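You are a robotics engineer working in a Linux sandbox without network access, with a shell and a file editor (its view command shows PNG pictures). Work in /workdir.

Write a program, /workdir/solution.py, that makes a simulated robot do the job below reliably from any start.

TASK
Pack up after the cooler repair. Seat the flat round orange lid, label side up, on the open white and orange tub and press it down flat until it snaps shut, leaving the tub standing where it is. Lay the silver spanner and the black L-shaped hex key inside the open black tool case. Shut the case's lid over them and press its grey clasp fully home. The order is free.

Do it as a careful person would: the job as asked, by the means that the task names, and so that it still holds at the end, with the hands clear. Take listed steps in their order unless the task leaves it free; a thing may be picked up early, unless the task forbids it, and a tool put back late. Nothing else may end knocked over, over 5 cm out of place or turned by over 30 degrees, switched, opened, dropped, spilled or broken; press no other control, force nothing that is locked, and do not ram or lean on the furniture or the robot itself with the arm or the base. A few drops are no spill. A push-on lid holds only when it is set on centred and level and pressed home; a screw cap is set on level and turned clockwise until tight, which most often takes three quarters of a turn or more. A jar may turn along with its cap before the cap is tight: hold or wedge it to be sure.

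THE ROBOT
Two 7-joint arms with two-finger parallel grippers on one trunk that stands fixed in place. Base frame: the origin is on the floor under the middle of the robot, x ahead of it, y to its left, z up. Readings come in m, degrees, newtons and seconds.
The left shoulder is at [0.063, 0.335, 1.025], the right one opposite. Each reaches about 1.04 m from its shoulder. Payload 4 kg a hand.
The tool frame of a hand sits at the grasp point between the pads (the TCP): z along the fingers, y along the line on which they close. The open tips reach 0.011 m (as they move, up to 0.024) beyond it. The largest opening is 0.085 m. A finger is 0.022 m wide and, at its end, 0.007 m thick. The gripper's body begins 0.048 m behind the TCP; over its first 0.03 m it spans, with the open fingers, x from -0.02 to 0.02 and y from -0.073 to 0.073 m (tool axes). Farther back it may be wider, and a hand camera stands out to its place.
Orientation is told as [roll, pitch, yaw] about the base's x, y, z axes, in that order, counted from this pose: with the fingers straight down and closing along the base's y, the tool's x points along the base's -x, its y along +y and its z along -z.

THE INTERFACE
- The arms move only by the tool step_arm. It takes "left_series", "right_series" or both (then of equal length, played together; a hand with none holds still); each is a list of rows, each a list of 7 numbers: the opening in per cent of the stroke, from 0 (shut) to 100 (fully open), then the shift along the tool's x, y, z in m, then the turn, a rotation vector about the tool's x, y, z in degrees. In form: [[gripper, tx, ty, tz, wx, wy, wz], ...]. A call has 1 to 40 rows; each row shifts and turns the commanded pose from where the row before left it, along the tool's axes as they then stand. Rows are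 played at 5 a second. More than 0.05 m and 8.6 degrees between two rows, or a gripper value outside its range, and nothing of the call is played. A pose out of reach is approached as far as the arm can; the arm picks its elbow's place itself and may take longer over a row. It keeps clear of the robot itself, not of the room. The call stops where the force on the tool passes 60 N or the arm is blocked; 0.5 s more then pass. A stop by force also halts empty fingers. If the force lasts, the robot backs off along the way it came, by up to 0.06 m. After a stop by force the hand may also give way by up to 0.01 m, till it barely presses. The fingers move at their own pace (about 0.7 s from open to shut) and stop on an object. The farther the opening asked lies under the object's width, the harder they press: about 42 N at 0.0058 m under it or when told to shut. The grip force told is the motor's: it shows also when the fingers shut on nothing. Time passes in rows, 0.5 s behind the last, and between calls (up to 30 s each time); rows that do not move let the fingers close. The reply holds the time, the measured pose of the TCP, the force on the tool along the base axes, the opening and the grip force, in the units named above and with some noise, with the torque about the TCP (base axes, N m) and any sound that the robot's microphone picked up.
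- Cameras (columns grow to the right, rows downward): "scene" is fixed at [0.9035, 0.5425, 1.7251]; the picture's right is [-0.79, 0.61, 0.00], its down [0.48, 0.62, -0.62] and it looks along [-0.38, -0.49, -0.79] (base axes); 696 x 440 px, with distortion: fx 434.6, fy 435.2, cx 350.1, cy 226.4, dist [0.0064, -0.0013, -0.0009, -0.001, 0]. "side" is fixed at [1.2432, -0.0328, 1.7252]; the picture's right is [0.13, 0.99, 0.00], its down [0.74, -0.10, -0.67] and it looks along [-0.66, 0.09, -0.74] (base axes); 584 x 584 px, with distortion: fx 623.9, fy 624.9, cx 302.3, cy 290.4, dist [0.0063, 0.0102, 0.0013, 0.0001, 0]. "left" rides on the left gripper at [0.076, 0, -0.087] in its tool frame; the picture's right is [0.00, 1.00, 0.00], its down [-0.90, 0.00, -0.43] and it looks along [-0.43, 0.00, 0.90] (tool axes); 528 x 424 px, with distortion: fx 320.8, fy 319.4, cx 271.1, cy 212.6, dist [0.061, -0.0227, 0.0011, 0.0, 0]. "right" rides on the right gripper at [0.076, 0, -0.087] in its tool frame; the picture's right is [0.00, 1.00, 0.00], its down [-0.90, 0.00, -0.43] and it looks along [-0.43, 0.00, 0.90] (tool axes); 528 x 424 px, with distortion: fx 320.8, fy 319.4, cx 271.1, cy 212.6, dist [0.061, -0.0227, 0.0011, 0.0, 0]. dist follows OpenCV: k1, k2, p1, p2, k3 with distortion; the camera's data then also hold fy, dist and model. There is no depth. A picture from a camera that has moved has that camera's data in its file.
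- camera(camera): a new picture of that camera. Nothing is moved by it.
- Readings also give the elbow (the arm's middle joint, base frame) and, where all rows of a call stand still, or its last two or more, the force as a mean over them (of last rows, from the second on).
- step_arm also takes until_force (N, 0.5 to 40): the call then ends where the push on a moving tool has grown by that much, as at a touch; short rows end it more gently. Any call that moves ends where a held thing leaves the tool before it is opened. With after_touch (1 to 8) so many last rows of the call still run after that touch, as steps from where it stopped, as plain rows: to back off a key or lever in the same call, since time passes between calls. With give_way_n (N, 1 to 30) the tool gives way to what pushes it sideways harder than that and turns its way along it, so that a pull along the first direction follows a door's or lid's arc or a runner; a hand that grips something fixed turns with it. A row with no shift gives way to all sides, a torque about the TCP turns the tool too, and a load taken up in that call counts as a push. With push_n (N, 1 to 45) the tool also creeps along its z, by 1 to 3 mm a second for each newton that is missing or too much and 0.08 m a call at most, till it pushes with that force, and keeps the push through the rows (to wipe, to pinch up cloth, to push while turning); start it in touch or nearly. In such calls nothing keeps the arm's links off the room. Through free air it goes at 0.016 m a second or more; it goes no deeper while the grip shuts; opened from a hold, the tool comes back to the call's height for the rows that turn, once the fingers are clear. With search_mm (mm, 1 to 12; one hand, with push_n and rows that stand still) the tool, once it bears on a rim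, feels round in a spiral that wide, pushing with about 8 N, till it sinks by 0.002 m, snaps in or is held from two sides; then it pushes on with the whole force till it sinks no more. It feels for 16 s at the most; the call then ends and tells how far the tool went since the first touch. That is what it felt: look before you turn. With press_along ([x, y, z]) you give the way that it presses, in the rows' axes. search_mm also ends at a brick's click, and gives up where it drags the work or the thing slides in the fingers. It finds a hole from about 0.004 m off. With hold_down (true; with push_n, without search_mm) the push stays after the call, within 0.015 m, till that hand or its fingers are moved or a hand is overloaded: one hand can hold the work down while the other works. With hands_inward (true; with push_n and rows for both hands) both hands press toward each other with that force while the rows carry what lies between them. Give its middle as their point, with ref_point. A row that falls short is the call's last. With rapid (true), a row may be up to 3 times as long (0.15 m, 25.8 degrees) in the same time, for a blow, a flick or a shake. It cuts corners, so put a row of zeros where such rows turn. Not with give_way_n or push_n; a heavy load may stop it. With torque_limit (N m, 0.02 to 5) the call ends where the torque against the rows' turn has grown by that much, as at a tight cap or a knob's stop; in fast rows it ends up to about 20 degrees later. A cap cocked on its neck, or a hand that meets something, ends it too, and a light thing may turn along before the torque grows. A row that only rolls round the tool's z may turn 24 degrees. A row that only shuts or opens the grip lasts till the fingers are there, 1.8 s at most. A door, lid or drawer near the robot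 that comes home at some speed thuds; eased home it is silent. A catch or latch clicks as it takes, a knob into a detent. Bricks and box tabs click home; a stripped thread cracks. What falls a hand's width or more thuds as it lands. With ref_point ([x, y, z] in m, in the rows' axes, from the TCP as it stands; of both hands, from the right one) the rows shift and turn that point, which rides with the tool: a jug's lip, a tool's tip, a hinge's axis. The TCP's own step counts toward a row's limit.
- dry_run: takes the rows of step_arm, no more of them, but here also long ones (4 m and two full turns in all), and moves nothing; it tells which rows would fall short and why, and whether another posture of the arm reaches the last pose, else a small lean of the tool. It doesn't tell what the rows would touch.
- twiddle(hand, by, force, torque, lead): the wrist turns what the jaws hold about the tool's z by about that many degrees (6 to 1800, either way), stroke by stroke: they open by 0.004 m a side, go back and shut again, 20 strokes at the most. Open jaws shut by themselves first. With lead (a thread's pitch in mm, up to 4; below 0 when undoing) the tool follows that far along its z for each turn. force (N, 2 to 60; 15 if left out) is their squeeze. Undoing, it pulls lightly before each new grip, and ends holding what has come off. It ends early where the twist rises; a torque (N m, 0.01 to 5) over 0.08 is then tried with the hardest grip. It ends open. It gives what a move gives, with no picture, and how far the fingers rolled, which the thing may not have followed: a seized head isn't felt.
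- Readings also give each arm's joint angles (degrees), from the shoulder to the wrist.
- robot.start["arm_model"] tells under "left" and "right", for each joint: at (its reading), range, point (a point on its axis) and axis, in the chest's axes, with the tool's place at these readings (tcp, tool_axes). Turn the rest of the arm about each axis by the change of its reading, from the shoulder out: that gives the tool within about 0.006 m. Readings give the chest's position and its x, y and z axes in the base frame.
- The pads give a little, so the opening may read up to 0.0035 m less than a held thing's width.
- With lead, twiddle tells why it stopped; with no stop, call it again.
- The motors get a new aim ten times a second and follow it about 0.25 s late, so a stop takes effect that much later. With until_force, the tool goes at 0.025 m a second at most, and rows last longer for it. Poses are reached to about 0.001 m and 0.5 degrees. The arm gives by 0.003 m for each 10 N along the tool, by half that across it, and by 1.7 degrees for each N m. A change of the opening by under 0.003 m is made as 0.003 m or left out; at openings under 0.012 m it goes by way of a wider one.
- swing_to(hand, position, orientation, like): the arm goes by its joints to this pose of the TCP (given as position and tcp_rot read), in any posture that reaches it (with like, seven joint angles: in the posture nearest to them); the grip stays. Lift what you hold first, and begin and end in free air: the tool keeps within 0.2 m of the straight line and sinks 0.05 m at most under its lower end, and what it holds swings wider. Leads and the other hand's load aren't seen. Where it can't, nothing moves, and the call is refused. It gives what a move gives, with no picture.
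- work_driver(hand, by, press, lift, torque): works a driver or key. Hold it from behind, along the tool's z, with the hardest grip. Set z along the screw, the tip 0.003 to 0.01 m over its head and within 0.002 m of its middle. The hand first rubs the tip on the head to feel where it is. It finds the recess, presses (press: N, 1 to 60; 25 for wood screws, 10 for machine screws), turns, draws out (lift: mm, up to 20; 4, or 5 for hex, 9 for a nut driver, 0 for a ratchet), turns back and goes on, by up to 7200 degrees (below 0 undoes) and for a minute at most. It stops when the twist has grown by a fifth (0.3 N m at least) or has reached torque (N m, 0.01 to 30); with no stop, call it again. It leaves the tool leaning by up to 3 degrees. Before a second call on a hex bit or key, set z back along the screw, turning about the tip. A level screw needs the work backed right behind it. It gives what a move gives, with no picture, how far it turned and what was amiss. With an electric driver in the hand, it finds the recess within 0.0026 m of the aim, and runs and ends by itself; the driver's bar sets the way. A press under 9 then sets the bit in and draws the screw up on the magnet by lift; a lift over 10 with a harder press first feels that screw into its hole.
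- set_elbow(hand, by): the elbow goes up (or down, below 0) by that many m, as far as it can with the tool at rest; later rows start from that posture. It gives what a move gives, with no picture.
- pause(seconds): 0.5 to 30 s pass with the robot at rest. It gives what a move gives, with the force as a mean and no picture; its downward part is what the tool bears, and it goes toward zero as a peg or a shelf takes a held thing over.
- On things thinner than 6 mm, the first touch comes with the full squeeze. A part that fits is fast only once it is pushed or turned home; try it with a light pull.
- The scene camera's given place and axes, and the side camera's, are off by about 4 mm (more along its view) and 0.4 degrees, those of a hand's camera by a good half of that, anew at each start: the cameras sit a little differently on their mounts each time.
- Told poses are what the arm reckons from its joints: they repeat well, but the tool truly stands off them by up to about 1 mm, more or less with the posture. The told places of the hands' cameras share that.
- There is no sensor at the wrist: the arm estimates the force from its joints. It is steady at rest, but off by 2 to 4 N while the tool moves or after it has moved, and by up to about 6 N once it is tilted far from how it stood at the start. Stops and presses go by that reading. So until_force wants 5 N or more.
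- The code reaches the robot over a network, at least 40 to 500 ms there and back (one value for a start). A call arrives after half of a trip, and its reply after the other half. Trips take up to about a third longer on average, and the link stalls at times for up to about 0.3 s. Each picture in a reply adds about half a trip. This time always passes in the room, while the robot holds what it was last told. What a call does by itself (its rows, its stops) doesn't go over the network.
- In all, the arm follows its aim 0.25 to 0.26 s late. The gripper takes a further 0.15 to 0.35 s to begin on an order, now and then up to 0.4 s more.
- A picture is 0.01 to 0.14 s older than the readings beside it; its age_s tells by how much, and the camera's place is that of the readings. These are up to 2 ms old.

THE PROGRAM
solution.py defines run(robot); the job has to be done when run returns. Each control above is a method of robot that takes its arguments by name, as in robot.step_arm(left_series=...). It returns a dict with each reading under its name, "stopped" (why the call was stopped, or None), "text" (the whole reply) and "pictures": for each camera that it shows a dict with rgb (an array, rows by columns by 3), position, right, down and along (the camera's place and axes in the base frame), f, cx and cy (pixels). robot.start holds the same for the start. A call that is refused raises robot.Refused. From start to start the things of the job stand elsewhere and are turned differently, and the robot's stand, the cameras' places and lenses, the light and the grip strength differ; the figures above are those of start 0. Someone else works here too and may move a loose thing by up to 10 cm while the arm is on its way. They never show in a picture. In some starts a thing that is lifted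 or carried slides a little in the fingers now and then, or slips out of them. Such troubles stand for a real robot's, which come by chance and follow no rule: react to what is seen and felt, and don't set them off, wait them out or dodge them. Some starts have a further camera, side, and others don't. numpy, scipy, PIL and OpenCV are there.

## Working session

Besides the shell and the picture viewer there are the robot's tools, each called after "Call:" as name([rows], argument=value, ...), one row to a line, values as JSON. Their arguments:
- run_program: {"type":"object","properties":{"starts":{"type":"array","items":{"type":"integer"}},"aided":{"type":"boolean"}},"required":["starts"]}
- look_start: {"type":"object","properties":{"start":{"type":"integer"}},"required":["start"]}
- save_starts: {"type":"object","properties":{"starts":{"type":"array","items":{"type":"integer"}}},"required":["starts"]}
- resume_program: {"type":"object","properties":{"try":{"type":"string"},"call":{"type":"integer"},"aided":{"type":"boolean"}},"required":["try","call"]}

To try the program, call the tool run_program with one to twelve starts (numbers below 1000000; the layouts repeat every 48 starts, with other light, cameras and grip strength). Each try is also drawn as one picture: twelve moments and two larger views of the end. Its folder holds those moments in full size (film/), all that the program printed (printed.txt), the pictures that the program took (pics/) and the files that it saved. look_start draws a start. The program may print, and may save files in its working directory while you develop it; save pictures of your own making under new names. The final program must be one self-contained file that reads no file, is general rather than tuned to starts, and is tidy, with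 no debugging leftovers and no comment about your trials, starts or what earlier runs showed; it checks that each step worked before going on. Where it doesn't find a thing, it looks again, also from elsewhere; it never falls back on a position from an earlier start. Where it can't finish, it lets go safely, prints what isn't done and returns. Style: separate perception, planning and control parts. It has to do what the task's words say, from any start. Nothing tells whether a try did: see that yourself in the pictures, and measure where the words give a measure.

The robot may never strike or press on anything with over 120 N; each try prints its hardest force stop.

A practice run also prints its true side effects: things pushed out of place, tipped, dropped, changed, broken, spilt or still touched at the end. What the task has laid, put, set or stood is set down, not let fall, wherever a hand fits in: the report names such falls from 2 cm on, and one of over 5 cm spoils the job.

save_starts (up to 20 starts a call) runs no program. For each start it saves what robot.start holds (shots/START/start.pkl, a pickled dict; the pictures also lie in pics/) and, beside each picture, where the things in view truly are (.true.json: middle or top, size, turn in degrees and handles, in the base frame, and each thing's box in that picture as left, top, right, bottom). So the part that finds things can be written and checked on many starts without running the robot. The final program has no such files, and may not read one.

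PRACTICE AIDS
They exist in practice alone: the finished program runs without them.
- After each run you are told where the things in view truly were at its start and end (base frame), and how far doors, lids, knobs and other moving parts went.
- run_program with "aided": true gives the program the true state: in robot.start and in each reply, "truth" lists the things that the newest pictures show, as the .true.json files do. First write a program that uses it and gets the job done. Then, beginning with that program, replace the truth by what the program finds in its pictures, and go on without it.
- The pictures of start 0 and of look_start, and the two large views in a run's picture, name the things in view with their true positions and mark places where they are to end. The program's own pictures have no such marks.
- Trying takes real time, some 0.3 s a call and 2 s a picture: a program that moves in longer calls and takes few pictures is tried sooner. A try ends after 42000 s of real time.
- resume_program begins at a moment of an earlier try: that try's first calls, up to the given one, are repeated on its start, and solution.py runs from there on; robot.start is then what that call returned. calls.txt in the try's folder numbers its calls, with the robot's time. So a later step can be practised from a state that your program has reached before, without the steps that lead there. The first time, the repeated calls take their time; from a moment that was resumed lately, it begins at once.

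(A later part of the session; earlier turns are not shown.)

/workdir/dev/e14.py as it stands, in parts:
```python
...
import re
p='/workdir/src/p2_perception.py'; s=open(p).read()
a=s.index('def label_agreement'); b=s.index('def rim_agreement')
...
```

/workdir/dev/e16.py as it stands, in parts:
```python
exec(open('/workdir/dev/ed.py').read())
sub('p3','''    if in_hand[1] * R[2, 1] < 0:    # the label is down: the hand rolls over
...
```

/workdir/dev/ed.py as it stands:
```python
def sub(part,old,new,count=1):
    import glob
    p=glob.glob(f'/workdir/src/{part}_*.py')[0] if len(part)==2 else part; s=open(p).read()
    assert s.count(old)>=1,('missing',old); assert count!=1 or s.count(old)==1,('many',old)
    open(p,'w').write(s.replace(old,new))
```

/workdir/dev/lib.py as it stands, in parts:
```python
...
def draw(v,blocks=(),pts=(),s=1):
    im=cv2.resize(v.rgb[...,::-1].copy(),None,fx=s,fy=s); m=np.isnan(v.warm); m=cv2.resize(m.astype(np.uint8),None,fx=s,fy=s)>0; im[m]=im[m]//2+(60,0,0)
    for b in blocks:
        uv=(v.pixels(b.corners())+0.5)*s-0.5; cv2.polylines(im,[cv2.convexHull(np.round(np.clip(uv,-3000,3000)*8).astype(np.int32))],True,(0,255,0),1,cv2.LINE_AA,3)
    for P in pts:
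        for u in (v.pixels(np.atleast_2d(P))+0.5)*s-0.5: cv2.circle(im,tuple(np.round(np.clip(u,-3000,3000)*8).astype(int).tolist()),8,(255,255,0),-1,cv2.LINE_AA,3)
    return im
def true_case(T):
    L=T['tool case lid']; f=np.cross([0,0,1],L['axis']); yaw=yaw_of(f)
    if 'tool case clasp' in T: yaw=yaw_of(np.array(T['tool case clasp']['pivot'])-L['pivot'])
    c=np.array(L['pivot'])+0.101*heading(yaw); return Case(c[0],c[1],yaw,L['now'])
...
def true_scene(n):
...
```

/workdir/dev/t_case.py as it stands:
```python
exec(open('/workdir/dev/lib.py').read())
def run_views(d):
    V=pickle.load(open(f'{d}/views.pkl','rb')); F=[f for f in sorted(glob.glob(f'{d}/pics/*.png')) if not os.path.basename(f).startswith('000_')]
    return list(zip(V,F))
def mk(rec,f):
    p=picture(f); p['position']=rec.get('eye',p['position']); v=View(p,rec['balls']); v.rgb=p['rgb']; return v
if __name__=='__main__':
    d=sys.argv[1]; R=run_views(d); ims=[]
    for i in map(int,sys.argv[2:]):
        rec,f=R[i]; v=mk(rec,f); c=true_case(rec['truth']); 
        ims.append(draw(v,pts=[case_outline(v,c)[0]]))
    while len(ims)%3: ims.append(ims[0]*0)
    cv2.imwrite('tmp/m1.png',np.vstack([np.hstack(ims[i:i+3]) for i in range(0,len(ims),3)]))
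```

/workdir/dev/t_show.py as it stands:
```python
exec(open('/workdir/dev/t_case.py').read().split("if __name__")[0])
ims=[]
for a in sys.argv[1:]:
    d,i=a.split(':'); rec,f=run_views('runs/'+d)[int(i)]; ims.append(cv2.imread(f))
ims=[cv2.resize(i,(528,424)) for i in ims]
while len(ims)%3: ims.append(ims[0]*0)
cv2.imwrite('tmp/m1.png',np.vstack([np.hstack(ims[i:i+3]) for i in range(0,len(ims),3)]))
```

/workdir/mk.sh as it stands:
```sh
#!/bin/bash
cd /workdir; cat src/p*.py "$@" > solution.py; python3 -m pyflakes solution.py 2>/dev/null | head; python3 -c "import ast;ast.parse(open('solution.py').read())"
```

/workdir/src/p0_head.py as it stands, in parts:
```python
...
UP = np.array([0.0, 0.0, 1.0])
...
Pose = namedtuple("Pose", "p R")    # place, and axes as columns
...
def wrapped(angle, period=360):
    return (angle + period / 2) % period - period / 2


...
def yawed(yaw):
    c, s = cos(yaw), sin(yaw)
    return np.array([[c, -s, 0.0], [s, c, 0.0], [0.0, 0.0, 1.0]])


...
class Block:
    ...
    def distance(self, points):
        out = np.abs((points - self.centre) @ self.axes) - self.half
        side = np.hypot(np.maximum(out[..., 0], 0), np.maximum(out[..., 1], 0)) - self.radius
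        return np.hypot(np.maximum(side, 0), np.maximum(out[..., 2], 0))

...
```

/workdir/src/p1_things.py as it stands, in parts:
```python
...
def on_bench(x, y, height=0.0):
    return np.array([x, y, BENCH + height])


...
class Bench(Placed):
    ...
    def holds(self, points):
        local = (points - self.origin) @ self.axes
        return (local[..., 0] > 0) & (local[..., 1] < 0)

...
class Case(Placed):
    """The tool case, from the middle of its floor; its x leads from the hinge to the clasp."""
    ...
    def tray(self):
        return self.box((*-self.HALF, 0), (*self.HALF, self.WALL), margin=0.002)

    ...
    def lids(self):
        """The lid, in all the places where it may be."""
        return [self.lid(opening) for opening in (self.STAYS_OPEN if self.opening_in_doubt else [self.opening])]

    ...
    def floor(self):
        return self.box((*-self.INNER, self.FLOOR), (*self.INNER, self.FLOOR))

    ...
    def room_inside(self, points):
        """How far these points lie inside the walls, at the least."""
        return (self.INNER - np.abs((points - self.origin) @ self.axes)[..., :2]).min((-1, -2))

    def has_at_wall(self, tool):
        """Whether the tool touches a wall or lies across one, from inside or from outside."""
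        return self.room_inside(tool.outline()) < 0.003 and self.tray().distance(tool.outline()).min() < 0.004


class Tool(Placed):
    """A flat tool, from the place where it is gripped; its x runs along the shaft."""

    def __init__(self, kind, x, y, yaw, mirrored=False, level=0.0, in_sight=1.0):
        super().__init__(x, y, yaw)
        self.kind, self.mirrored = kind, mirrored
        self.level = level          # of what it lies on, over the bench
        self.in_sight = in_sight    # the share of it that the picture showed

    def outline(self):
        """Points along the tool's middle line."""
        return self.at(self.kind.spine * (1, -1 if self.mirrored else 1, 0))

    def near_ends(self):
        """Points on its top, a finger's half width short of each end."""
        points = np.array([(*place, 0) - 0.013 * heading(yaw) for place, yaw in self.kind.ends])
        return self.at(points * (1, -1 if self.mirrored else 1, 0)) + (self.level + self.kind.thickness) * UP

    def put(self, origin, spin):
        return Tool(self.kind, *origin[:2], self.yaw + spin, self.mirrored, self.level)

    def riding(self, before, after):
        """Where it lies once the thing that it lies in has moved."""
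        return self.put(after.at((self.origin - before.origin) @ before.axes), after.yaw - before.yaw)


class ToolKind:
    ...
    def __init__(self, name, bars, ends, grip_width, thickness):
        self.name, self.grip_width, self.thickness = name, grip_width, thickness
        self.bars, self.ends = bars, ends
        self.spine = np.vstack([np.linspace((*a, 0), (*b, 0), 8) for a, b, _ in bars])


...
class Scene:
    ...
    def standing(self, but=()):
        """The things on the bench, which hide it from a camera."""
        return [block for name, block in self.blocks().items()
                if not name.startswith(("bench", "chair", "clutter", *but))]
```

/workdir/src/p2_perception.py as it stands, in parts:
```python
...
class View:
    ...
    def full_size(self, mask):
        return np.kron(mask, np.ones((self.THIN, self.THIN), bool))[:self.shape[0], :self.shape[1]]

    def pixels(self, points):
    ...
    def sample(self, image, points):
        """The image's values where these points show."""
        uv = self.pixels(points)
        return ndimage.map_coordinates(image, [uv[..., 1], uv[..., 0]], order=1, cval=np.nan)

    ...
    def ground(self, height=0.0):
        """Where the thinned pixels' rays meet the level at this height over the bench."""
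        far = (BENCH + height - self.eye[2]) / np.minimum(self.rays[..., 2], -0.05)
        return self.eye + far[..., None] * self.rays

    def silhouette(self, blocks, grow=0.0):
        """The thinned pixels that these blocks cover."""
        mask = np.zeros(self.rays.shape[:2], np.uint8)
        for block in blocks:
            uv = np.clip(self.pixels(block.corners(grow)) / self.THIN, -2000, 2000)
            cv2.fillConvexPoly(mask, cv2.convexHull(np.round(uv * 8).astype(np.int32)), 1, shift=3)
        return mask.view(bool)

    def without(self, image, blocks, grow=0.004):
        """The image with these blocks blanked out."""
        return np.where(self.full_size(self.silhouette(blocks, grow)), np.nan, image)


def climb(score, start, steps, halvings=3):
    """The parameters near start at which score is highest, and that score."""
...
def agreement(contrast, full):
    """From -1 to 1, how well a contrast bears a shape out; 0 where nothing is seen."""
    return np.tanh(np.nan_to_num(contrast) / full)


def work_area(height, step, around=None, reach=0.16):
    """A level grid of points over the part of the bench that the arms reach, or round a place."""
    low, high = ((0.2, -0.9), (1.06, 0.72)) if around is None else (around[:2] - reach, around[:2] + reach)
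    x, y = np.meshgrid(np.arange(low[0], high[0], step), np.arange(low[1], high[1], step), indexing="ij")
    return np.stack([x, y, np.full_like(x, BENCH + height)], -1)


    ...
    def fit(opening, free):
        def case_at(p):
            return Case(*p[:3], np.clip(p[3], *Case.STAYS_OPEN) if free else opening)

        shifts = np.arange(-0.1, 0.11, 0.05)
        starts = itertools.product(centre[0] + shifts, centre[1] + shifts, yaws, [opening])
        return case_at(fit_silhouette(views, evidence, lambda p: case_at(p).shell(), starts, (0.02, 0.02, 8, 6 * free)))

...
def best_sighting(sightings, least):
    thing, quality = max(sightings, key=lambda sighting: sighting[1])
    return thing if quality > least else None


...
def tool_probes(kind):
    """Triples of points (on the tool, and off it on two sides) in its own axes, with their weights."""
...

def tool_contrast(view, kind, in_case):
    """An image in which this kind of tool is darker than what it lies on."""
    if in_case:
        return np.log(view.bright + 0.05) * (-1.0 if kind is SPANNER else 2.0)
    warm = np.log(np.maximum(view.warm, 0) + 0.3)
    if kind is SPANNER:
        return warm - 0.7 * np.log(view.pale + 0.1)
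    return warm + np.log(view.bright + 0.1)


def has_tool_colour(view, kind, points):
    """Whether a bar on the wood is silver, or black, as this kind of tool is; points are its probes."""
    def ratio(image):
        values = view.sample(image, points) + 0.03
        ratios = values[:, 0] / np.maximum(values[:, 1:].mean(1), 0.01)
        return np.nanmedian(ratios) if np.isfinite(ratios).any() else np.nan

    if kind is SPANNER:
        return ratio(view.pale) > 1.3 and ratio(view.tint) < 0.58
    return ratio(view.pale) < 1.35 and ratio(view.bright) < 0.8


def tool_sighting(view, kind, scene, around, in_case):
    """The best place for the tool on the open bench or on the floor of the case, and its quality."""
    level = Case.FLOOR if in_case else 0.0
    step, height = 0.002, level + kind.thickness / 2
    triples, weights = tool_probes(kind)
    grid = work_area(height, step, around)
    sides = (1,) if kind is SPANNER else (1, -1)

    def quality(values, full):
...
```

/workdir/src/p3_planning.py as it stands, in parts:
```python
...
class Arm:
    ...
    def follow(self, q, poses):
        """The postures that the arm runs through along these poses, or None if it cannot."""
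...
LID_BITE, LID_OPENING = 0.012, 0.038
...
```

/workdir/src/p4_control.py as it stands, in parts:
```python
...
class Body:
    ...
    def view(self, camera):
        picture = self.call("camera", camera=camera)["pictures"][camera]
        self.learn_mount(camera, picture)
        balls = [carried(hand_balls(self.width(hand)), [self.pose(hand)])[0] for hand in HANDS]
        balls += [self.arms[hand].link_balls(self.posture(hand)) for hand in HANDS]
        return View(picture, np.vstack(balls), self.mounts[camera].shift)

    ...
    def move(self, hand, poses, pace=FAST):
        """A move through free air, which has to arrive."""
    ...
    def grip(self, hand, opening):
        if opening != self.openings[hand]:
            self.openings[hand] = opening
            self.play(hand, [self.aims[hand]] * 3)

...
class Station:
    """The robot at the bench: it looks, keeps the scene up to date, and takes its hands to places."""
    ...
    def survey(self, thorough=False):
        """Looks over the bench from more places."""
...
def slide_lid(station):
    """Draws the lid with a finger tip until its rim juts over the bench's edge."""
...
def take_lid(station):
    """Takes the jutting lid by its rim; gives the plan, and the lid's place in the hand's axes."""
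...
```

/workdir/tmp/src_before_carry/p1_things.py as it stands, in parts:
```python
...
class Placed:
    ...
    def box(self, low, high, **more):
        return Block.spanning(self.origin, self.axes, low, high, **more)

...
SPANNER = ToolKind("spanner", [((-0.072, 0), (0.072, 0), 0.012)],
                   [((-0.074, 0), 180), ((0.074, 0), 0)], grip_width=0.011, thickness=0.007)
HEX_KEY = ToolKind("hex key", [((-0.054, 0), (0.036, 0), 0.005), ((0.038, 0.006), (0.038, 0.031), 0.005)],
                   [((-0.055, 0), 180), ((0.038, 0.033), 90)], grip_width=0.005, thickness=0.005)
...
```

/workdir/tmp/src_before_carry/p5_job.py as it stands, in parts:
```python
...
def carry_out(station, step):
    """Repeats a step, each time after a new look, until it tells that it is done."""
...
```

```bash
cd /workdir && cat dev/x_clasp.py | head -20; cat dev/x_drop.py; grep -n "33[0-9]\.\|34[0-9]\." runs/030_start3/calls.txt | head -8
```

```text
def run(robot):
    robot.start.setdefault('pictures',{})
    station=Station(robot); body=station.body; scene=station.scene; station.survey()
    def rel(h,p0): p=body.pose(h); return f"{h[0]} d{((p.p-p0.p)*1000).round().astype(int).tolist()} rot{np.degrees(Rotation.from_matrix(p.R@p0.R.T).as_rotvec()).round(1).tolist()} F{body.force(h).round().astype(int).tolist()}"
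    for want,down in ((-12,0.0),(0,0.25),(0,0.1),(10,0.25)):
      try:
        if (want,down)==(0,0.25): station.glance(); drag_case(station,np.array([-0.07,0,0]))
        station.glance(); opts=[o for o in clasp_options(scene.case) if o.lean==want]
        pinch=station.go_by(opts,'x'); station.confirm_case(pinch.hand); hold=hold_case(station,pinch); station.confirm_case(pinch.hand); body.sounds.clear()
        case=scene.case; raise_flap(body,case,pinch); hand,ahead=pinch.hand,case.axes[:,0]
        before = clasp_push(case, pinch.lean, pinch.side)
        if want<0: before=shifted(before,0.007*UP)
        body.move(hand, [shifted(before, 0.006 * ahead)], body.SLOW); body.grip(hand, 0); body.feel(hand, shifted(before, -0.04 * ahead), 8)
        P={h:body.pose(h) for h in HANDS}; print('LEAN',want,down,pinch.hand,P[hand].p)
        for force in (15,25,33,39,45,45):
            ok=body.press(hand,unit(-ahead-down*UP),force,rows=8)
            cl=[t.get('now') for t in body.readings['truth'] if t['name']=='tool case clasp']
            print('  ',force,ok,cl,body.sounds,*[rel(h,P[h]) for h in HANDS])


# ---- experiment: let tools go over the case's walls, then recover
def run(robot):
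    station=Station(robot); body=station.body; scene=station.scene; station.survey()
    specs=[(SPANNER,0.02,90),(SPANNER,-0.025,70),(SPANNER,0.006,0),(HEX_KEY,0.02,90),(HEX_KEY,-0.015,-80),(HEX_KEY,0.008,0)]
    for kind,off,angle in specs:
        try:
            station.glance(); case=scene.case
            tool=scene.stowed.pop(kind,None) or scene.tools[kind]
            side=np.sign(case.axes[1,1])*-1
            if abs(case.axes[1,1])>0.7: target=case.at(0.02,side*(0.125+off),0); along=case.yaw
            else: target=case.at(0.094+off,0.05,0); along=case.yaw+90
            def placing(planner,scene,hand,tool,grip):
                return tool_place_options(planner,scene,hand,tool,grip,target[None],0.03,lambda o,yaw:np.array([0.0 if abs(wrapped(yaw-along-angle,180))<=7.5 else np.inf]))
            plan=planned(plan_tool_transfer(station.planner(),scene,tool,placing),'test'); hand=plan.hand
            tool,grip=pick_tool(station,tool,plan); carry_tool(station,hand,tool,grip,placing); body.grip(hand,0.04)
            scene.last_held[kind]=on_bench(*body.pose(hand).p[:2])
            t=[t for t in body.readings['truth'] if t['name']==kind.name]
            print('DROP',kind.name,off,angle,[(((np.array(x['centre'])-case.origin)@case.axes).round(3),round(wrapped(x['yaw']-case.yaw)),x.get('tilt')) for x in t])
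            print('  ->',carry_out(station,lambda s:stow_tool(s,kind)))
        except (Setback,KeyError) as e: print('test failed',repr(e)); station.withdraw()
    station.park()
193:193 331.3 s step_arm
194:194 331.5 s dry_run
195:195 331.6 s dry_run
196:196 333.6 s step_arm
197:197 339.2 s step_arm
198:198 339.3 s camera
199:199 339.6 s camera
200:200 340.8 s camera
```

```bash
cd /workdir && cat > dev/x_flip.py <<'EOF'


# ---- experiment: lay the lid upside down, then recover
def run(robot):
    station=Station(robot); body=station.body; scene=station.scene; station.survey()
    slide_lid(station); scene.lid_upturned=True
    plan,in_hand=take_lid(station); R=plan.poses[-1].R; hand=plan.hand
    body.move(hand,[Pose(p.p,R) for p in plan.poses[4:0:-1]],body.SLOW); body.grip(hand,LID_OPENING)
    body.move(hand,[Pose(plan.poses[0].p,R)],body.SLOW); station.at_work.clear()
    body.grip(hand,0); push=Pose(plan.poses[1].p+0.04*R[:,2]+0.003*UP,R); body.move(hand,[Pose(plan.poses[0].p+0.001*UP,R)],body.SLOW); body.follow(hand,[Pose(plan.poses[1].p+0.002*UP,R)],0.004); body.move(hand,[Pose(plan.poses[0].p,R)],body.SLOW)
    print('->',carry_out(station,seal_tub))
EOF
./mk.sh dev/trace.py dev/x_flip.py
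```

```text
(no output)
```

Call:
run_program(starts=[11], aided=true)

```text
start 11: the program ran to its end; ended at 263 s after 113 calls; force stops 0; side effects: none; picture: runs/033_start11/film.png
truly, at the start (base frame, m): hand cleaner tub middle [0.61, 0.407, 0.925], turned -170.0 degrees; spanner middle [0.597, -0.409, 0.883], turned 69.0 degrees; tool case top [0.517, 0.038, 0.884], turned 70.0 degrees; hex key middle [0.474, -0.466, 0.882], turned -157.0 degrees; tool case lid middle [0.48, -0.062, 1.01], turned to 92.1 degrees (shut 0.0, open 105.0); tool case clasp middle [0.558, 0.148, 0.889], turned to 75.0 degrees (shut 0.0, open 75.0); lid middle [0.47, 0.32, 0.885], turned -90.0 degrees; tool case middle [0.535, 0.035, 0.893], turned 70.0 degrees
truly, at the end (base frame, m): hand cleaner tub middle [0.61, 0.407, 0.925], turned -170.0 degrees; spanner middle [0.597, -0.409, 0.883], turned 69.0 degrees; tool case top [0.517, 0.038, 0.884], turned 70.0 degrees; hex key middle [0.474, -0.466, 0.882], turned -157.0 degrees; tool case lid middle [0.48, -0.062, 1.01], turned to 92.1 degrees (shut 0.0, open 105.0); tool case clasp middle [0.558, 0.148, 0.889], turned to 75.0 degrees (shut 0.0, open 75.0); lid middle [0.61, 0.407, 0.968], turned -41.0 degrees; stoneware bowl middle [0.88, 0.41, 0.903], turned -90.0 degrees; tool case middle [0.535, 0.035, 0.893], turned 70.0 degrees
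truly, parts that move: tool case lid turns from 0 (shut) to 105 (open) degrees: 92.1 at the start, 92.1 to 92.1 on the way, 92.1 at the end; tool case clasp turns from 0 (shut) to 75 (open) degrees: 75 at the start, 75 to 75 on the way, 75 at the end; plain end carrying handle turns from 0 (shut) to 168 (open) degrees: -0 at the start, -0 to -0 on the way, -0 at the end
lid off [0.0008 0.0004 0.005 ]
pressed 28 ['snap']
-> True
```

```bash
cd /workdir && grep -v "find_mount" runs/033_start11/trace.txt | sed -n '28,75p' | cut -c1-190
```

```text
15 48 grip<slide_lid l [0.4095, 0.3208, 1.0302] F [-0.7, -1.3, -1.5] w 0.0848   
16 VIEW 4 left slide_lid 
      find_lid [0.414  0.3208 0.8895] 0.0s
      find_lying_lid [0.414  0.3208 0.8895] 0.0s
      find_bench_edge [0.383  0.6495] 0.0  0.0s
17 52 move<travel<go l [0.4418, 0.3583, 1.3506] F [-1.4, 0.2, 1.3] w 0.0848   
18 53 move<travel<go l [0.4395, 0.3599, 1.3501] F [-0.3, 1.8, 0.8] w 0.0848   
      plan_lid_grip right 0.90 {} 2.8s
19 57 swing<travel<go r [0.4399, -0.3793, 1.2698] F [0.2, -1.5, 2.4] w 0.0851   
20 60 swing<travel<go r [0.5992, -0.0935, 1.2893] F [0.1, -1.2, 2.2] w 0.0851   
21 64 swing<travel<go r [0.5618, 0.1577, 1.2701] F [0.3, -1.1, 1.8] w 0.0851   
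22 69 swing<travel<go r [0.249, 0.2442, 1.0857] F [3.5, -0.3, 3.4] w 0.0851   
23 71 swing<travel<go r [0.3034, 0.2697, 0.8853] F [0.5, -1.5, 2.7] w 0.0851   
24 73 grip<take_lid r [0.304, 0.2693, 0.8857] F [0.6, -0.8, 2.3] w 0.0384   
25 77 feel<take_lid r [0.3491, 0.2904, 0.8859] F [1.9, -1.4, 2.6] w 0.0384   
26 78 grip<take_lid r [0.3489, 0.2904, 0.8857] F [1.9, -1.3, 2.7] w 0.0091    | lid [[0.412 0.32 0.885] -90.0 1]
27 87 move<take_lid r [0.3979, 0.2904, 0.9813] F [0.6, -1.2, 3.7] w 0.0091    | lid [[0.461 0.319 0.981] -105.0 56]
28 96 move<take_lid r [0.3981, 0.2906, 0.9808] F [2.0, -1.1, 1.6] w 0.0091    | lid [[0.462 0.319 0.982] 143.0 152]
29 99 move<take_lid r [0.3982, 0.2899, 0.9808] F [1.5, -0.2, 2.0] w 0.0091    | lid [[0.461 0.319 0.982] 140.0 178]
30 103 move r [0.3489, 0.2899, 0.8852] F [0.5, 0.5, 2.3] w 0.0091    | lid [[0.412 0.319 0.887] 140.0 178]
31 105 grip r [0.3482, 0.2901, 0.8855] F [0.2, -0.3, 1.5] w 0.0384    | lid [[0.411 0.32 0.885] 140.0 180]
32 107 move r [0.304, 0.2692, 0.8862] F [2.1, -0.2, 2.7] w 0.0384   
33 109 grip r [0.304, 0.2693, 0.8861] F [2.1, -0.1, 2.6] w 0.0   
34 110 move r [0.3038, 0.269, 0.887] F [2.2, -0.7, 2.4] w 0.0   
35 113  r [0.3486, 0.2896, 0.8875] F [-0.7, -2.0, 2.8] w 0.0   
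36 115 move r [0.3029, 0.269, 0.8858] F [2.6, -0.6, 4.5] w 0.0   
37 117 grip<travel<go r [0.3034, 0.2688, 0.8862] F [1.8, -0.7, 4.7] w 0.0848   
38 122 swing<travel<go r [0.5748, 0.2467, 1.1609] F [0.5, -0.7, 0.6] w 0.0848    | lid [[0.487 0.334 0.885] 108.0 180]
39 127 swing<travel<go r [0.4624, -0.2831, 1.3518] F [1.4, 0.1, -0.7] w 0.0848   
40 129 swing<travel<go r [0.4395, -0.3806, 1.35] F [0.1, 0.1, -0.1] w 0.0848   
41 VIEW 5 left glance<carry_out 
42 VIEW 6 right glance<carry_out 
      find_case [0.5181 0.0389] 69.2 94.75 0.9s
      find_lid None 0.1s
      find_tub [0.6105 0.4076 0.969 ] 0.1s
      find_upturned_lid [0.4874 0.3349 0.8895] 0.1s
      find_tool [ 0.5965 -0.411 ] 67.0  0.3s
      find_tool [ 0.4618 -0.4537] -156.5  0.6s
      plan_lid_grip right 0.77 {} 2.9s
      plan_lid_slide [0.411  0.3349 0.8895] 2.9s
43 138 move<travel<go l [0.4881, 0.335, 1.034] F [-0.6, -0.2, 0.4] w 0.0848   
44 VIEW 7 left slide_lid<seal_tub<carry_out 
      find_upturned_lid [0.488  0.3347 0.8895] 0.0s
      find_lying_lid [0.488  0.3347 0.8895] 0.0s
      find_bench_edge [0.3845 0.6495] 0.0  0.0s
45 141 grip<slide_lid<seal_tub l [0.4883, 0.3349, 1.0336] F [0.3, 0.2, 0.2] w 0.0   
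46 143 move<come_down_on<slide_lid l [0.4897, 0.3348, 0.9228] F [-1.6, -0.8, 0.1] w 0.0   
47 145 feel<come_down_on<slide_lid l [0.4897, 0.3349, 0.9075] F [-1.5, 0.0, 2.6] w 0.0 stopped in row 7 (left hand): the force on the tool changed by as much  
```

```bash
cd /workdir && grep -H -A2 "held thing left" runs/0*/trace.txt | grep -v SETBACK | grep -v "^--" | cut -c6-260 | sed 's/stopped in row \([0-9]*\).*the comma/ROW\1/; s/F \[[^]]*\]//' | head -50
```

```text
016_start0/trace.txt:16 42 move<travel<go r [0.6374, 0.0262, 1.0324]  w 0.0 stopped in row 19 (right hand): the held thing left the tool; the comm ['heard: thud']  | spanner [[0.697 -0.104 0.883] 15.0 179]
016_start0/trace.txt-17 44 grip<travel<go r [0.6376, 0.0263, 1.0326]  w 0.0851   
016_start0/trace.txt-18 48 move<travel<go r [0.4391, -0.3805, 1.3503]  w 0.0851   
016_start0/trace.txt:46 98 move<pick_tool<stow_tool r [0.5834, -0.2618, 0.9264]  w 0.0 ROW3   | hex key [[0.575 -0.241 0.882] -22.0 0]
016_start0/trace.txt-47 99 move<_run_code<_run_module_as_main r [0.5828, -0.2626, 1.0066]  w 0.0   
016_start0/trace.txt-48 101 grip<travel<go r [0.5831, -0.2626, 1.0068]  w 0.0851   
024_start0/trace.txt:35 82 move<pick_tool<transfer_tool r [0.5761, -0.2589, 0.9357]  w 0.0 ROW5   | hex key [[0.569 -0.225 0.882] -6.0 0]
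024_start0/trace.txt-36 84 ease_off<withdraw<carry_out r [0.5635, -0.2547, 0.9687]  w 0.0   
024_start0/trace.txt-37 85 move<withdraw<carry_out r [0.5374, -0.2457, 1.0082]  w 0.0   
024_start19/trace.txt:17 48 swing<travel<go r [0.6591, -0.3804, 1.0456]  w 0.0 stopped (right hand): the held thing left the tool; the commanded pose ['heard: thud']  | spanner [[0.664 -0.376 0.883] 33.0 1]
024_start19/trace.txt-18 51 grip<travel<go r [0.6592, -0.3804, 1.0402]  w 0.0851   
024_start19/trace.txt-19 54 move<travel<go r [0.4433, -0.3803, 1.3472]  w 0.0851   
024_start19/trace.txt:31 77 move<pick_tool<transfer_tool r [0.6619, -0.3727, 1.0134]  w 0.0 ROW5   | spanner [[0.663 -0.372 0.883] 36.0 1]
024_start19/trace.txt-32 79 grip<travel<go r [0.662, -0.3727, 1.0134]  w 0.0851   
024_start19/trace.txt-33 83 move<travel<go r [0.4401, -0.3803, 1.3499]  w 0.0851   
024_start19/trace.txt:80 189 swing<travel<go r [0.6481, -0.2736, 1.184]  w 0.0 stopped (right hand): the held thing left the tool; the commanded pose ['heard: thud']  | hex key [[0.593 -0.312 0.882] 157.0 0]
024_start19/trace.txt-81 192 grip<travel<go r [0.6508, -0.2749, 1.1755]  w 0.0849   
024_start19/trace.txt-82 195 move<travel<go r [0.4444, -0.3804, 1.3447]  w 0.0849   
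024_start8/trace.txt:75 172 move<drag_case<close_clasp l [0.663, 0.0802, 0.9634]  w 0.0605 ROW3n   | spanner [[0.66 0.075 0.887] -51.0 1] | hex key [[0.685 0.145 0.886] -
024_start8/trace.txt-76 174 ease_off<withdraw<carry_out l [0.6522, 0.0841, 0.9969]  w 0.0605   
024_start8/trace.txt-77 175 move<withdraw<carry_out l [0.7055, 0.1058, 1.0389]  w 0.0605   
024_start8/trace.txt:120 267 move<drag_case<put_case_back l [0.7435, 0.0984, 0.9586]  w 0.0584 ROW3n  
024_start8/trace.txt-121 268 ease_off<withdraw<carry_out l [0.732, 0.1034, 0.9917]  w 0.0609   
024_start8/trace.txt-122 270 move<withdraw<carry_out l [0.6283, 0.0998, 1.0405]  w 0.0609   
027_start3/trace.txt:40 90 swing<travel<go r [0.6399, -0.3131, 1.0141]  w 0.0 stopped (right hand): the held thing left the tool; the commanded pose ['heard: thud']  | hex key [[0.64 -0.345 0.882] -63.0 180]
027_start3/trace.txt-41 92 grip<travel<go r [0.6399, -0.3131, 1.014]  w 0.0853   
027_start3/trace.txt-42 95 move<travel<go r [0.4403, -0.3801, 1.3504]  w 0.0853   
027_start3/trace.txt:54 118 swing<travel<go r [0.5567, -0.1403, 1.2088]  w 0.0 stopped (right hand): the held thing left the tool; the commanded pose ['heard: thud']  | hex key [[0.52 -0.138 0.882] 74.0 0]
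027_start3/trace.txt-55 120 grip<travel<go r [0.559, -0.1428, 1.2051]  w 0.0848   
027_start3/trace.txt-56 123 move<travel<go r [0.4415, -0.3815, 1.3478]  w 0.0848   
027_start3/trace.txt:88 184 move<pick_tool<transfer_tool r [0.5251, -0.1764, 1.0078]  w 0.0 ROW5   | hex key [[0.399 -0.234 0.283] -35.0 76]
027_start3/trace.txt-89 187 grip<travel<go r [0.5251, -0.1764, 1.0077]  w 0.0853    | hex key [[0.501 -0.025 0.002] -20.0 0]
027_start3/trace.txt-90 190 move<travel<go r [0.4401, -0.3803, 1.3499]  w 0.0853   
030_start10/trace.txt:137 287 ease_off<drag_case<close_clasp l [0.6636, 0.0628, 0.9461]  w 0.0605 ROW4n   | spanner [[0.664 0.022 0.887] 46.0 1] | hex key [[0.707 -0.002 0.
030_start10/trace.txt-138 288 move<drag_case<close_clasp l [0.6281, 0.0591, 1.0396]  w 0.0605   
030_start10/trace.txt-139 290 grip<travel<go l [0.6284, 0.0591, 1.0398]  w 0.0851   
030_start10/trace.txt:150 315 ease_off<drag_case<put_case_back r [0.7321, 0.0255, 0.9352]  w 0.0608 ROW1  
030_start10/trace.txt-151 317 move<drag_case<put_case_back r [0.6987, 0.0043, 1.0391]  w 0.0605   
030_start10/trace.txt-152 319 grip<travel<go r [0.6985, 0.0042, 1.0396]  w 0.0851   
030_start10/trace.txt:217 458 ease_off<drag_case<close_clasp l [0.6622, 0.0804, 0.9489]  w 0.0599 ROW4n   | spanner [[0.661 0.044 0.887] 46.0 1] | hex key [[0.704 0.019 0
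030_start10/trace.txt-218 460 move<drag_case<close_clasp l [0.6271, 0.0752, 1.0405]  w 0.0599   
030_start10/trace.txt-219 462 grip<travel<go l [0.6271, 0.0751, 1.0402]  w 0.0848   
030_start10/trace.txt:260 555 ease_off<drag_case<put_case_back r [0.7326, 0.0222, 0.9439]  w 0.0605 ROW4   | spanner [[0.724 0.0 0.887] 46.0 1] | hex key [[0.767 -0.025 0
030_start10/trace.txt-261 557 move<drag_case<put_case_back r [0.6989, 0.0035, 1.0397]  w 0.0605   
030_start10/trace.txt-262 559 grip<travel<go r [0.6992, 0.0036, 1.0402]  w 0.0851   
030_start3/trace.txt:158 331 move<travel<go r [0.5285, 0.2541, 1.0238]  w 0.0 ROW5   | lid [[0.599 0.357 0.906] 20.0 160]
030_start3/trace.txt-159 334 grip<travel<go r [0.5285, 0.254, 1.0239]  w 0.0853    | lid [[0.589 0.356 0.885] -10.0 180]
030_start3/trace.txt-160 339 move<travel<go r [0.4402, -0.3795, 1.3483]  w 0.0853   
030_start4/trace.txt:155 322 ease_off<drag_case<put_case_back r [0.542, 0.0495, 0.9433]  w 0.0608 ROW4   | spanner [[0.492 0.066 0.887] -133.0 1] | hex key [[0.483 0.097 0.
030_start4/trace.txt-156 324 move<drag_case<put_case_back r [0.543, 0.0465, 1.044]  w 0.0605   
```

```bash
cd /workdir && cut -c1-230 runs/029_start9/printed.txt | head -60; grep -n "VIEW.*look_for" runs/029_start9/trace.txt | cut -c1-60 | tr '\n' ';'
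```

```text
DROP spanner 0.02 90 [(array([0.018, 0.145, 0.024]), 83, 18)]
stray [((array([0.023, 0.177, 0.   ]), -104, np.float64(0.76)), np.float64(0.61)), ((array([0.014, 0.095, 0.   ]), -90, np.float64(0.67)), np.float64(0.31))]
stray [((array([0.014, 0.157, 0.   ]), -105, np.float64(0.63)), np.float64(0.59)), ((array([0.006, 0.114, 0.   ]), -89, np.float64(0.54)), np.float64(0.53))]
stray [((array([0.013, 0.151, 0.   ]), -106, np.float64(0.59)), np.float64(0.54)), ((array([0.006, 0.115, 0.   ]), -90, np.float64(0.54)), np.float64(0.53))]
stray [((array([0.016, 0.148, 0.   ]), -93, np.float64(0.59)), np.float64(0.59)), ((array([0.01 , 0.119, 0.   ]), -88, np.float64(0.54)), np.float64(0.52))]
  -> False
DROP spanner -0.025 70 [(array([0.017, 0.09 , 0.021]), 69, 10)]
stray [(None, 0.0), ((array([0.015, 0.089, 0.   ]), -112, np.float64(0.72)), np.float64(0.71))]
stray [(None, 0.0), ((array([0.013, 0.006, 0.   ]), -110, np.float64(1.0)), np.float64(0.98))]
in case: spanner False [0.001 0.    0.   ]
  -> True
DROP spanner 0.006 0 [(array([0.016, 0.118, 0.019]), 1, 8)]
stray [(None, 0.0), ((array([0.013, 0.111, 0.   ]), -175, np.float64(0.53)), np.float64(0.46))]
setback: no way to reach the spanner
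stray [(None, 0.0), ((array([0.02 , 0.114, 0.   ]), -174, np.float64(0.28)), np.float64(0.27))]
setback: the spanner is not seen
setback: no way to reach the spanner
stray [(None, 0.0), ((array([0.079, 0.115, 0.   ]), -177, np.float64(0.33)), np.float64(0.3))]
setback: no way to reach the spanner
stray [(None, 0.0), ((array([-0.025,  0.115,  0.   ]), 173, np.float64(0.46)), np.float64(0.36))]
setback: no way to reach the spanner
stray [(None, 0.0), ((array([0.047, 0.111, 0.   ]), 177, np.float64(0.67)), np.float64(0.55))]
setback: no way to reach the spanner
stray [(None, 0.0), ((array([0.08 , 0.113, 0.   ]), -177, np.float64(0.46)), np.float64(0.43))]
setback: no way to reach the spanner
  -> False
DROP hex key 0.02 90 [(array([0.039, 0.149, 0.021]), 65, 156)]
stray [((array([0.037, 0.157, 0.   ]), 57, np.float64(0.67)), np.float64(0.58)), ((array([0.017, 0.103, 0.   ]), -12, np.float64(1.0)), np.float64(0.34))]
in case: hex key False [-0.003 -0.001  0.   ]
  -> True
DROP hex key -0.015 -80 [(array([0.012, 0.103, 0.005]), 76, 75)]
stray [(None, 0.0), ((array([0.06 , 0.107, 0.   ]), 179, np.float64(0.78)), np.float64(0.63))]
stray [(None, 0.0), ((array([0.054, 0.104, 0.   ]), 178, np.float64(0.78)), np.float64(0.61))]
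stray [(None, 0.0), ((array([0.01 , 0.063, 0.   ]), 71, np.float64(1.0)), np.float64(0.53))]
setback: the hex key is not seen
stray [(None, 0.0), ((array([0.053, 0.104, 0.   ]), 178, np.float64(0.81)), np.float64(0.64))]
stray [(None, 0.0), ((array([0.061, 0.102, 0.   ]), 172, np.float64(0.74)), np.float64(0.59))]
stray [(None, 0.0), ((array([0.009, 0.063, 0.   ]), 71, np.float64(1.0)), np.float64(0.61))]
setback: the hex key is not seen
stray [(None, 0.0), ((array([0.04 , 0.106, 0.   ]), -4, np.float64(0.72)), np.float64(0.6))]
setback: no way to reach the hex key
  -> False
test failed KeyError(<<run_path>.ToolKind object at 0x7ff0a7f55950>)
63:31 VIEW 14 left look_for<stow_tool<<lambda> ;88:47 VIEW 19 right look_for<stow_tool<<lambda> ;113:63 VIEW 24 right look_for<stow_tool<<lambda> ;138:79 VIEW 29 right look_for<stow_tool<<lambda> ;258:153 VIEW 53 left look_for<stow_tool<<lambda> ;286:171 VIEW 58 left look_for<stow_tool<<lambda> ;367:220 VIEW 78 left look_for<stow_tool<<lambda> ;386:228 VIEW 83 left look_for<stow_tool<<lambda> ;436:255 VIEW 99 right look_for<stow_tool<<lambda> ;452:262 VIEW 104 right look_for<stow_tool<<lambda> ;468:269 VIEW 109 right look_for<stow_tool<<lambda> ;484:276 VIEW 114 right look_for<stow_tool<<lambda> ;530:302 VIEW 126 right look_for<stow_tool<<lambda> ;624:362 VIEW 150 left look_for<stow_tool<<lambda> ;649:380 VIEW 155 left look_for<stow_tool<<lambda> ;674:398 VIEW 160 left look_for<stow_tool<<lambda> ;708:422 VIEW 172 left look_for<stow_tool<<lambda> ;732:439 VIEW 177 left look_for<stow_tool<<lambda> ;756:456 VIEW 182 left look_for<stow_tool<<lambda> ;787:477 VIEW 194 left look_for<stow_tool<<lambda> ;
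```

```bash
cd /workdir && python3 dev/t_show.py 029_start9:14 029_start9:53 029_start9:78 029_start9:126 029_start9:150 029_start9:160
```

```text
(no output)
```

View /workdir/tmp/m1.png

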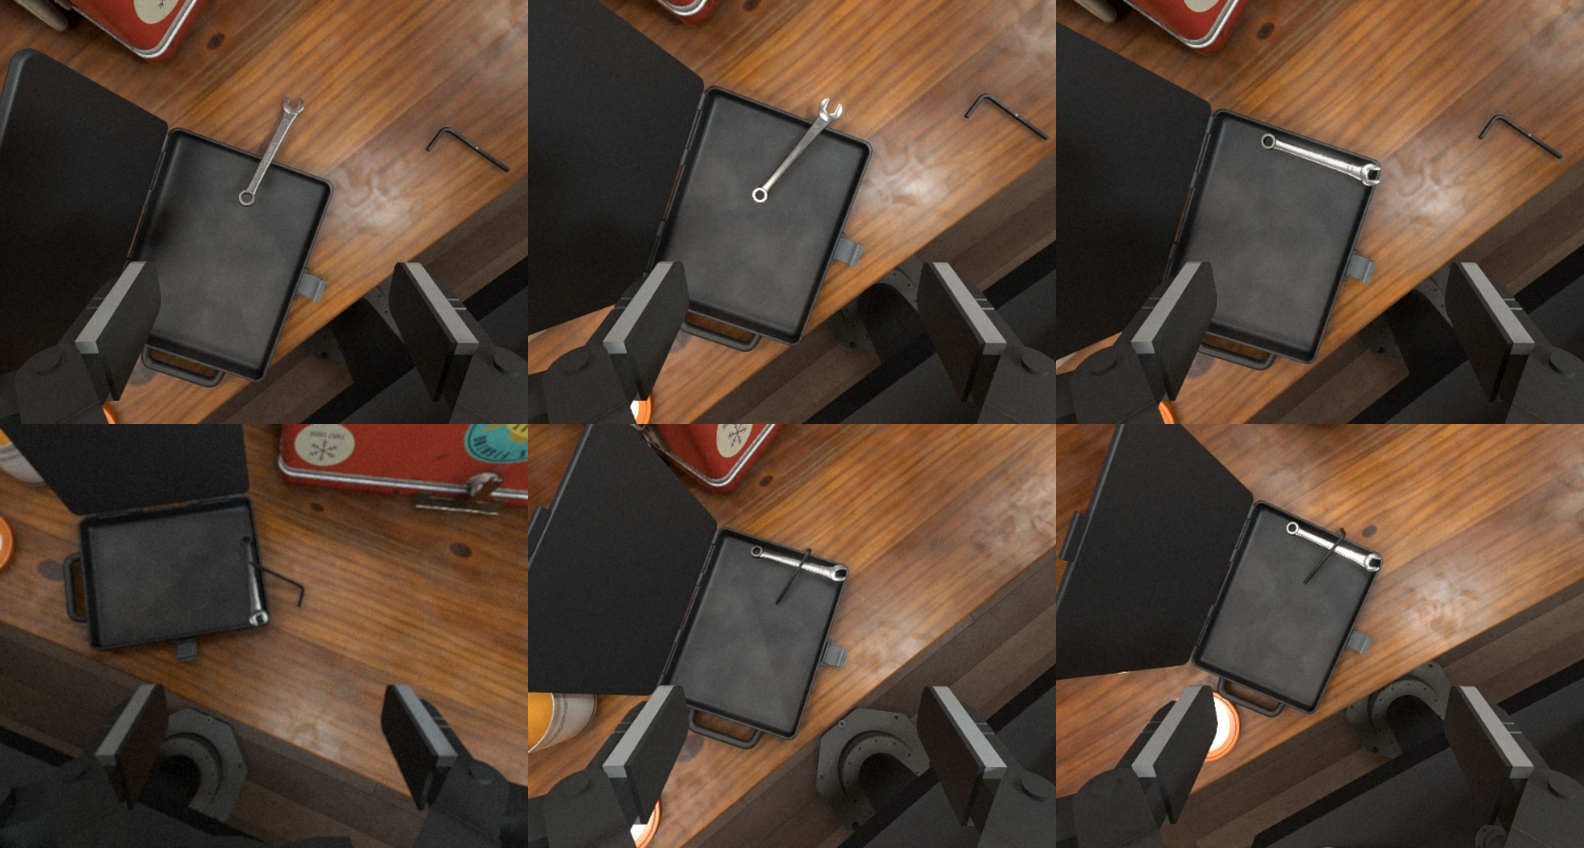

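```bash
cd /workdir && cp -r src tmp/src_before_lean && cat > dev/e17.py <<'EOF'
exec(open('/workdir/dev/ed.py').read())
p='/workdir/src/p2_perception.py'; s=open(p).read()
a=s.index('def tool_contrast'); b=s.index('def has_tool_colour')
s=s[:a]+'''def contrast_on_bench(view, kind, scene):
    """An image of the open bench in which this kind of tool is darker than the wood."""
    warm = np.log(np.maximum(view.warm, 0) + 0.3)
    image = warm - 0.7 * np.log(view.pale + 0.1) if kind is SPANNER else warm + np.log(view.bright + 0.1)
    return np.where(view.full_size(scene.bench.holds(view.ground())), view.without(image, scene.standing()), np.nan)


def contrast_in_case(view, kind, scene):
    """The same for the floor of the case."""
    image = view.without(np.log(view.bright + 0.05) * (-1.0 if kind is SPANNER else 2.0), scene.case.lids())
    return np.where(view.full_size(view.silhouette([scene.case.floor()])), image, np.nan)


def contrast_across_wall(view, kind, scene):
    """The same for both. Silver shows against the walls too."""
    if kind is SPANNER:
        return view.without(-1.3 * np.log(view.pale + 0.1), scene.standing(but=("case",)) + scene.case.lids())
    return np.fmax(contrast_on_bench(view, kind, scene), contrast_in_case(view, kind, scene))


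CONTRASTS = {ON_BENCH: contrast_on_bench, IN_CASE: contrast_in_case, ACROSS_WALL: contrast_across_wall}


'''+s[b:]
a=s.index('def tool_sighting')
s=s[:a]+'''def tool_sighting(view, kind, scene, around, level):
    """The best place for the tool at one of the three levels, and its quality."""
    step, height = 0.002, level + kind.thickness / 2
    triples, weights = tool_probes(kind)
    grid = work_area(height, step, around)
    sides = (1,) if kind is SPANNER else (1, -1)

    def quality(values, full):
        return agreement(np.minimum(values[..., 1], values[..., 2]) - values[..., 0], full) @ weights

    image = CONTRASTS[level](view, kind, scene)
    top = view.sample(image, grid)
    if np.isnan(top).all():
        return None, 0.0
    filled = np.nan_to_num(top, nan=np.nanmedian(top))
    groove = ndimage.grey_closing(filled, size=11) - filled
    groove[np.isnan(top) | (filled > ndimage.minimum_filter(filled, 3) + 0.1)] = 0
    if level == ACROSS_WALL:    # its middle may be over the wall, where nothing shows
        groove = ndimage.maximum_filter(groove, 3) + scene.case.is_over_wall(grid, 0.008)
        groove[~scene.case.is_over_wall(grid, 0.07)] = 0
    most = 6000 if level == ACROSS_WALL else 1500
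    spots = np.argwhere(groove > max(0.15, np.partition(groove.ravel(), -most)[-most]))
    if not len(spots):
        return None, 0.0
    rough = []
    for side, yaw in itertools.product(sides, range(0, 360 if len(sides) > 1 else 180, 4)):
        offsets = np.round((triples * (1, side, 0)) @ yawed(yaw).T / step).astype(int)
        rows = np.clip(spots[:, 0, None, None] + offsets[..., 0], 0, top.shape[0] - 1)
        columns = np.clip(spots[:, 1, None, None] + offsets[..., 1], 0, top.shape[1] - 1)
        scores = quality(top[rows, columns], 0.25)
        rough.append((scores.max(), side, yaw, tuple(spots[scores.argmax()])))
    fits = [(None, 0.0)]
    for _, side, yaw, spot in sorted(rough, reverse=True)[:4]:
        def probes(p):
            return on_bench(p[0], p[1], height) + (triples * (1, side, 0)) @ yawed(p[2]).T

        start = (*grid[spot][:2], yaw)
        pose, _ = climb(lambda p: quality(view.sample(image, probes(p)), 1.0), start, (0.002, 0.002, 2))
        if level != ON_BENCH or has_tool_colour(view, kind, probes(pose)):
            fits.append((Tool(kind, *pose, side < 0, level), quality(view.sample(image, probes(pose)), 0.25)))
    return max(fits, key=lambda fit: fit[1])


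def find_tool(views, kind, scene, around=None, level=ON_BENCH):
    """The tool, where most of it is in sight."""
    sightings = [tool_sighting(view, kind, scene, around, level) for view in views]
    return best_sighting(sightings, 0.45 if level == ACROSS_WALL else 0.7)


def find_stray_tool(view, kind, scene, around):
    """The tool near a place, or in the case, or leaning on the case's wall."""
    case = scene.case
    flat = find_tool([view], kind, scene, around) or find_tool([view], kind, scene, case.origin, IN_CASE)
    if flat and not case.bears(flat):
        return flat
    return find_tool([view], kind, scene, around if flat is None else flat.origin, ACROSS_WALL) or flat
'''
open(p,'w').write(s)
sub('p1','''    def has_at_wall(self, tool):
        """Whether the tool touches a wall or lies across one, from inside or from outside."""
        return self.room_inside(tool.outline()) < 0.003 and self.tray().distance(tool.outline()).min() < 0.004
''','''    def is_over_wall(self, points, slack=0.0):
        local = np.abs((points - self.origin) @ self.axes)[..., :2]
        return (local < self.HALF + slack).all(-1) & (local > self.INNER - slack).any(-1)

    def bears(self, tool):
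        """Whether a wall may be under some part of the tool."""
        return self.is_over_wall(tool.outline(), 0.002).any()

    def walls(self):
        (x, y), (far_x, far_y) = self.INNER, self.HALF
        spans = (((x, -far_y), (far_x, far_y)), ((-far_x, -far_y), (-x, far_y)),
                 ((-far_x, y), (far_x, far_y)), ((-far_x, -far_y), (far_x, -y)))
        return [self.box((*low, 0), (*high, self.WALL)) for low, high in spans]
''')
sub('p1','''class Tool(Placed):
    """A flat tool, from the place where it is gripped; its x runs along the shaft."""

    def __init__(self, kind, x, y, yaw, mirrored=False, level=0.0, in_sight=1.0):
        super().__init__(x, y, yaw)
        self.kind, self.mirrored = kind, mirrored
        self.level = level          # of what it lies on, over the bench
        self.in_sight = in_sight    # the share of it that the picture showed
''','''ON_BENCH, IN_CASE, ACROSS_WALL = 0.0, Case.FLOOR, 0.017    # the levels at which a tool's middle may lie


class Tool(Placed):
    """A flat tool, from the place where it is best gripped; its x runs along the shaft."""

    def __init__(self, kind, x, y, yaw, mirrored=False, level=ON_BENCH):
        super().__init__(x, y, yaw)
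        self.kind, self.mirrored, self.level = kind, mirrored, level
''')
sub('p1','np.linspace((*a, 0), (*b, 0), 8)','np.linspace((*a, 0), (*b, 0), 13)')
EOF
python3 dev/e17.py; cat > dev/t_lean.py <<'EOF'
exec(open('/workdir/dev/t_case.py').read().split("if __name__")[0])
def true_tool(T,k):
    t=T[k.name]; return np.array(t['centre']),t['yaw'],t['tilt']
def test(run,idx):
    R=run_views('runs/'+run); st,sc=true_scene(int(run.split('start')[1])); ims=[]
    for i,k in idx:
        rec,f=R[i]; v=mk(rec,f); sc.case=true_case(rec['truth']); c,yaw,tilt=true_tool(rec['truth'],k); t0=time.time()
        t,q=tool_sighting(v,k,sc,c+[0.03,0.02,0],ACROSS_WALL); s=find_stray_tool(v,k,sc,c+[0.03,0.02,0])
        print(i,k.name,'true',((c-sc.case.origin)@sc.case.axes).round(3),round(wrapped(yaw-sc.case.yaw)),tilt,'| q',round(q,2),t and (((t.origin-c)@yawed(yaw)*1000)[:2].round().tolist(),round(wrapped(t.yaw-yaw,180)),bool(sc.case.bears(t))),'stray',s and s.level,f'{time.time()-t0:.1f}s')
        im=draw(v,pts=[t.outline()+ACROSS_WALL*UP] if t else []); u=v.pixels(c).round().astype(int); im=cv2.copyMakeBorder(im,100,100,100,100,0)[u[1]:u[1]+200,u[0]:u[0]+200]; ims.append(cv2.resize(im,(260,260)))
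    while len(ims)%6: ims.append(ims[0]*0)
    cv2.imwrite('tmp/m1.png',np.vstack([np.hstack(ims[i:i+6]) for i in range(0,len(ims),6)]))
if len(sys.argv)==1: test('029_start9',[(i,SPANNER) for i in(14,19,24,29,53,78,83,99,104,109,114)]+[(i,HEX_KEY) for i in(126,150,155,160,172,177,182,194,14,53,78,99,104)])
else: test(sys.argv[1],[(int(a[1:]),SPANNER if a[0]=='s' else HEX_KEY) for a in sys.argv[2:]])
EOF
python3 dev/t_lean.py
```

```text
14 spanner true [0.016 0.142 0.024] 83 18 | q 0.97 ([4.0, -3.0], -7, True) stray 0.017 0.6s
19 spanner true [0.016 0.142 0.024] 83 18 | q 1.0 ([-8.0, -0.0], -3, True) stray 0.017 0.6s
24 spanner true [0.015 0.141 0.024] 84 18 | q 1.0 ([-7.0, -0.0], -2, True) stray 0.017 0.6s
29 spanner true [0.017 0.144 0.024] 85 17 | q 1.0 ([-7.0, 0.0], -3, True) stray 0.017 0.6s
53 spanner true [0.016 0.09  0.021] 69 10 | q 1.0 ([2.0, 1.0], 1, True) stray 0.017 0.6s
78 spanner true [0.029 0.111 0.019] 0 8 | q 1.0 ([2.0, 3.0], 0, True) stray 0.017 0.5s
83 spanner true [0.029 0.111 0.019] 0 8 | q 1.0 ([1.0, 3.0], 0, True) stray 0.017 0.5s
99 spanner true [0.029 0.111 0.019] 0 8 | q 0.87 ([14.0, -1.0], -4, True) stray 0.017 0.6s
104 spanner true [0.029 0.111 0.019] 0 8 | q 0.88 ([3.0, 2.0], 0, True) stray 0.017 0.6s
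109 spanner true [0.029 0.111 0.019] 0 8 | q 0.88 ([10.0, 4.0], 4, True) stray 0.017 0.7s
114 spanner true [0.029 0.111 0.019] 0 8 | q 0.9 ([14.0, 4.0], 4, True) stray 0.017 0.6s
126 hex key true [0.043 0.146 0.021] 63 156 | q 0.61 ([7.0, 11.0], -8, True) stray 0.017 2.1s
150 hex key true [0.022 0.096 0.005] 73 75 | q 0.72 ([15.0, -36.0], -76, True) stray 0.017 2.3s
155 hex key true [0.017 0.098 0.006] 71 70 | q 0.67 ([16.0, -37.0], -75, True) stray 0.017 1.9s
160 hex key true [0.017 0.097 0.006] 72 70 | q 0.56 ([15.0, -36.0], -75, True) stray 0.017 2.2s
172 hex key true [0.017 0.097 0.006] 72 70 | q 0.67 ([17.0, -40.0], -79, True) stray 0.017 1.7s
177 hex key true [0.026 0.097 0.005] 65 83 | q 0.6 ([16.0, -32.0], -72, True) stray 0.017 2.2s
182 hex key true [0.027 0.095 0.005] 71 104 | q 0.57 ([-40.0, 5.0], 1, False) stray 0.017 2.4s
194 hex key true [0.027 0.095 0.005] 71 104 | q 0.59 ([10.0, -9.0], -74, True) stray 0.017 2.3s
14 hex key true [0.24  0.211 0.002] 165 0 | q 0.51 ([203.0, 89.0], -89, False) stray 0.0 0.6s
53 hex key true [0.24  0.204 0.002] 165 0 | q 0.47 ([177.0, 59.0], 74, False) stray 0.0 0.6s
78 hex key true [0.25  0.201 0.002] 165 0 | q 0.45 ([183.0, 85.0], 79, True) stray 0.0 0.6s
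99 hex key true [0.25  0.201 0.002] 165 0 | q 0.42 ([175.0, 83.0], 78, True) stray 0.0 0.6s
104 hex key true [0.25  0.201 0.002] 165 0 | q 0.41 ([175.0, 83.0], 78, True) stray 0.0 0.5s
```

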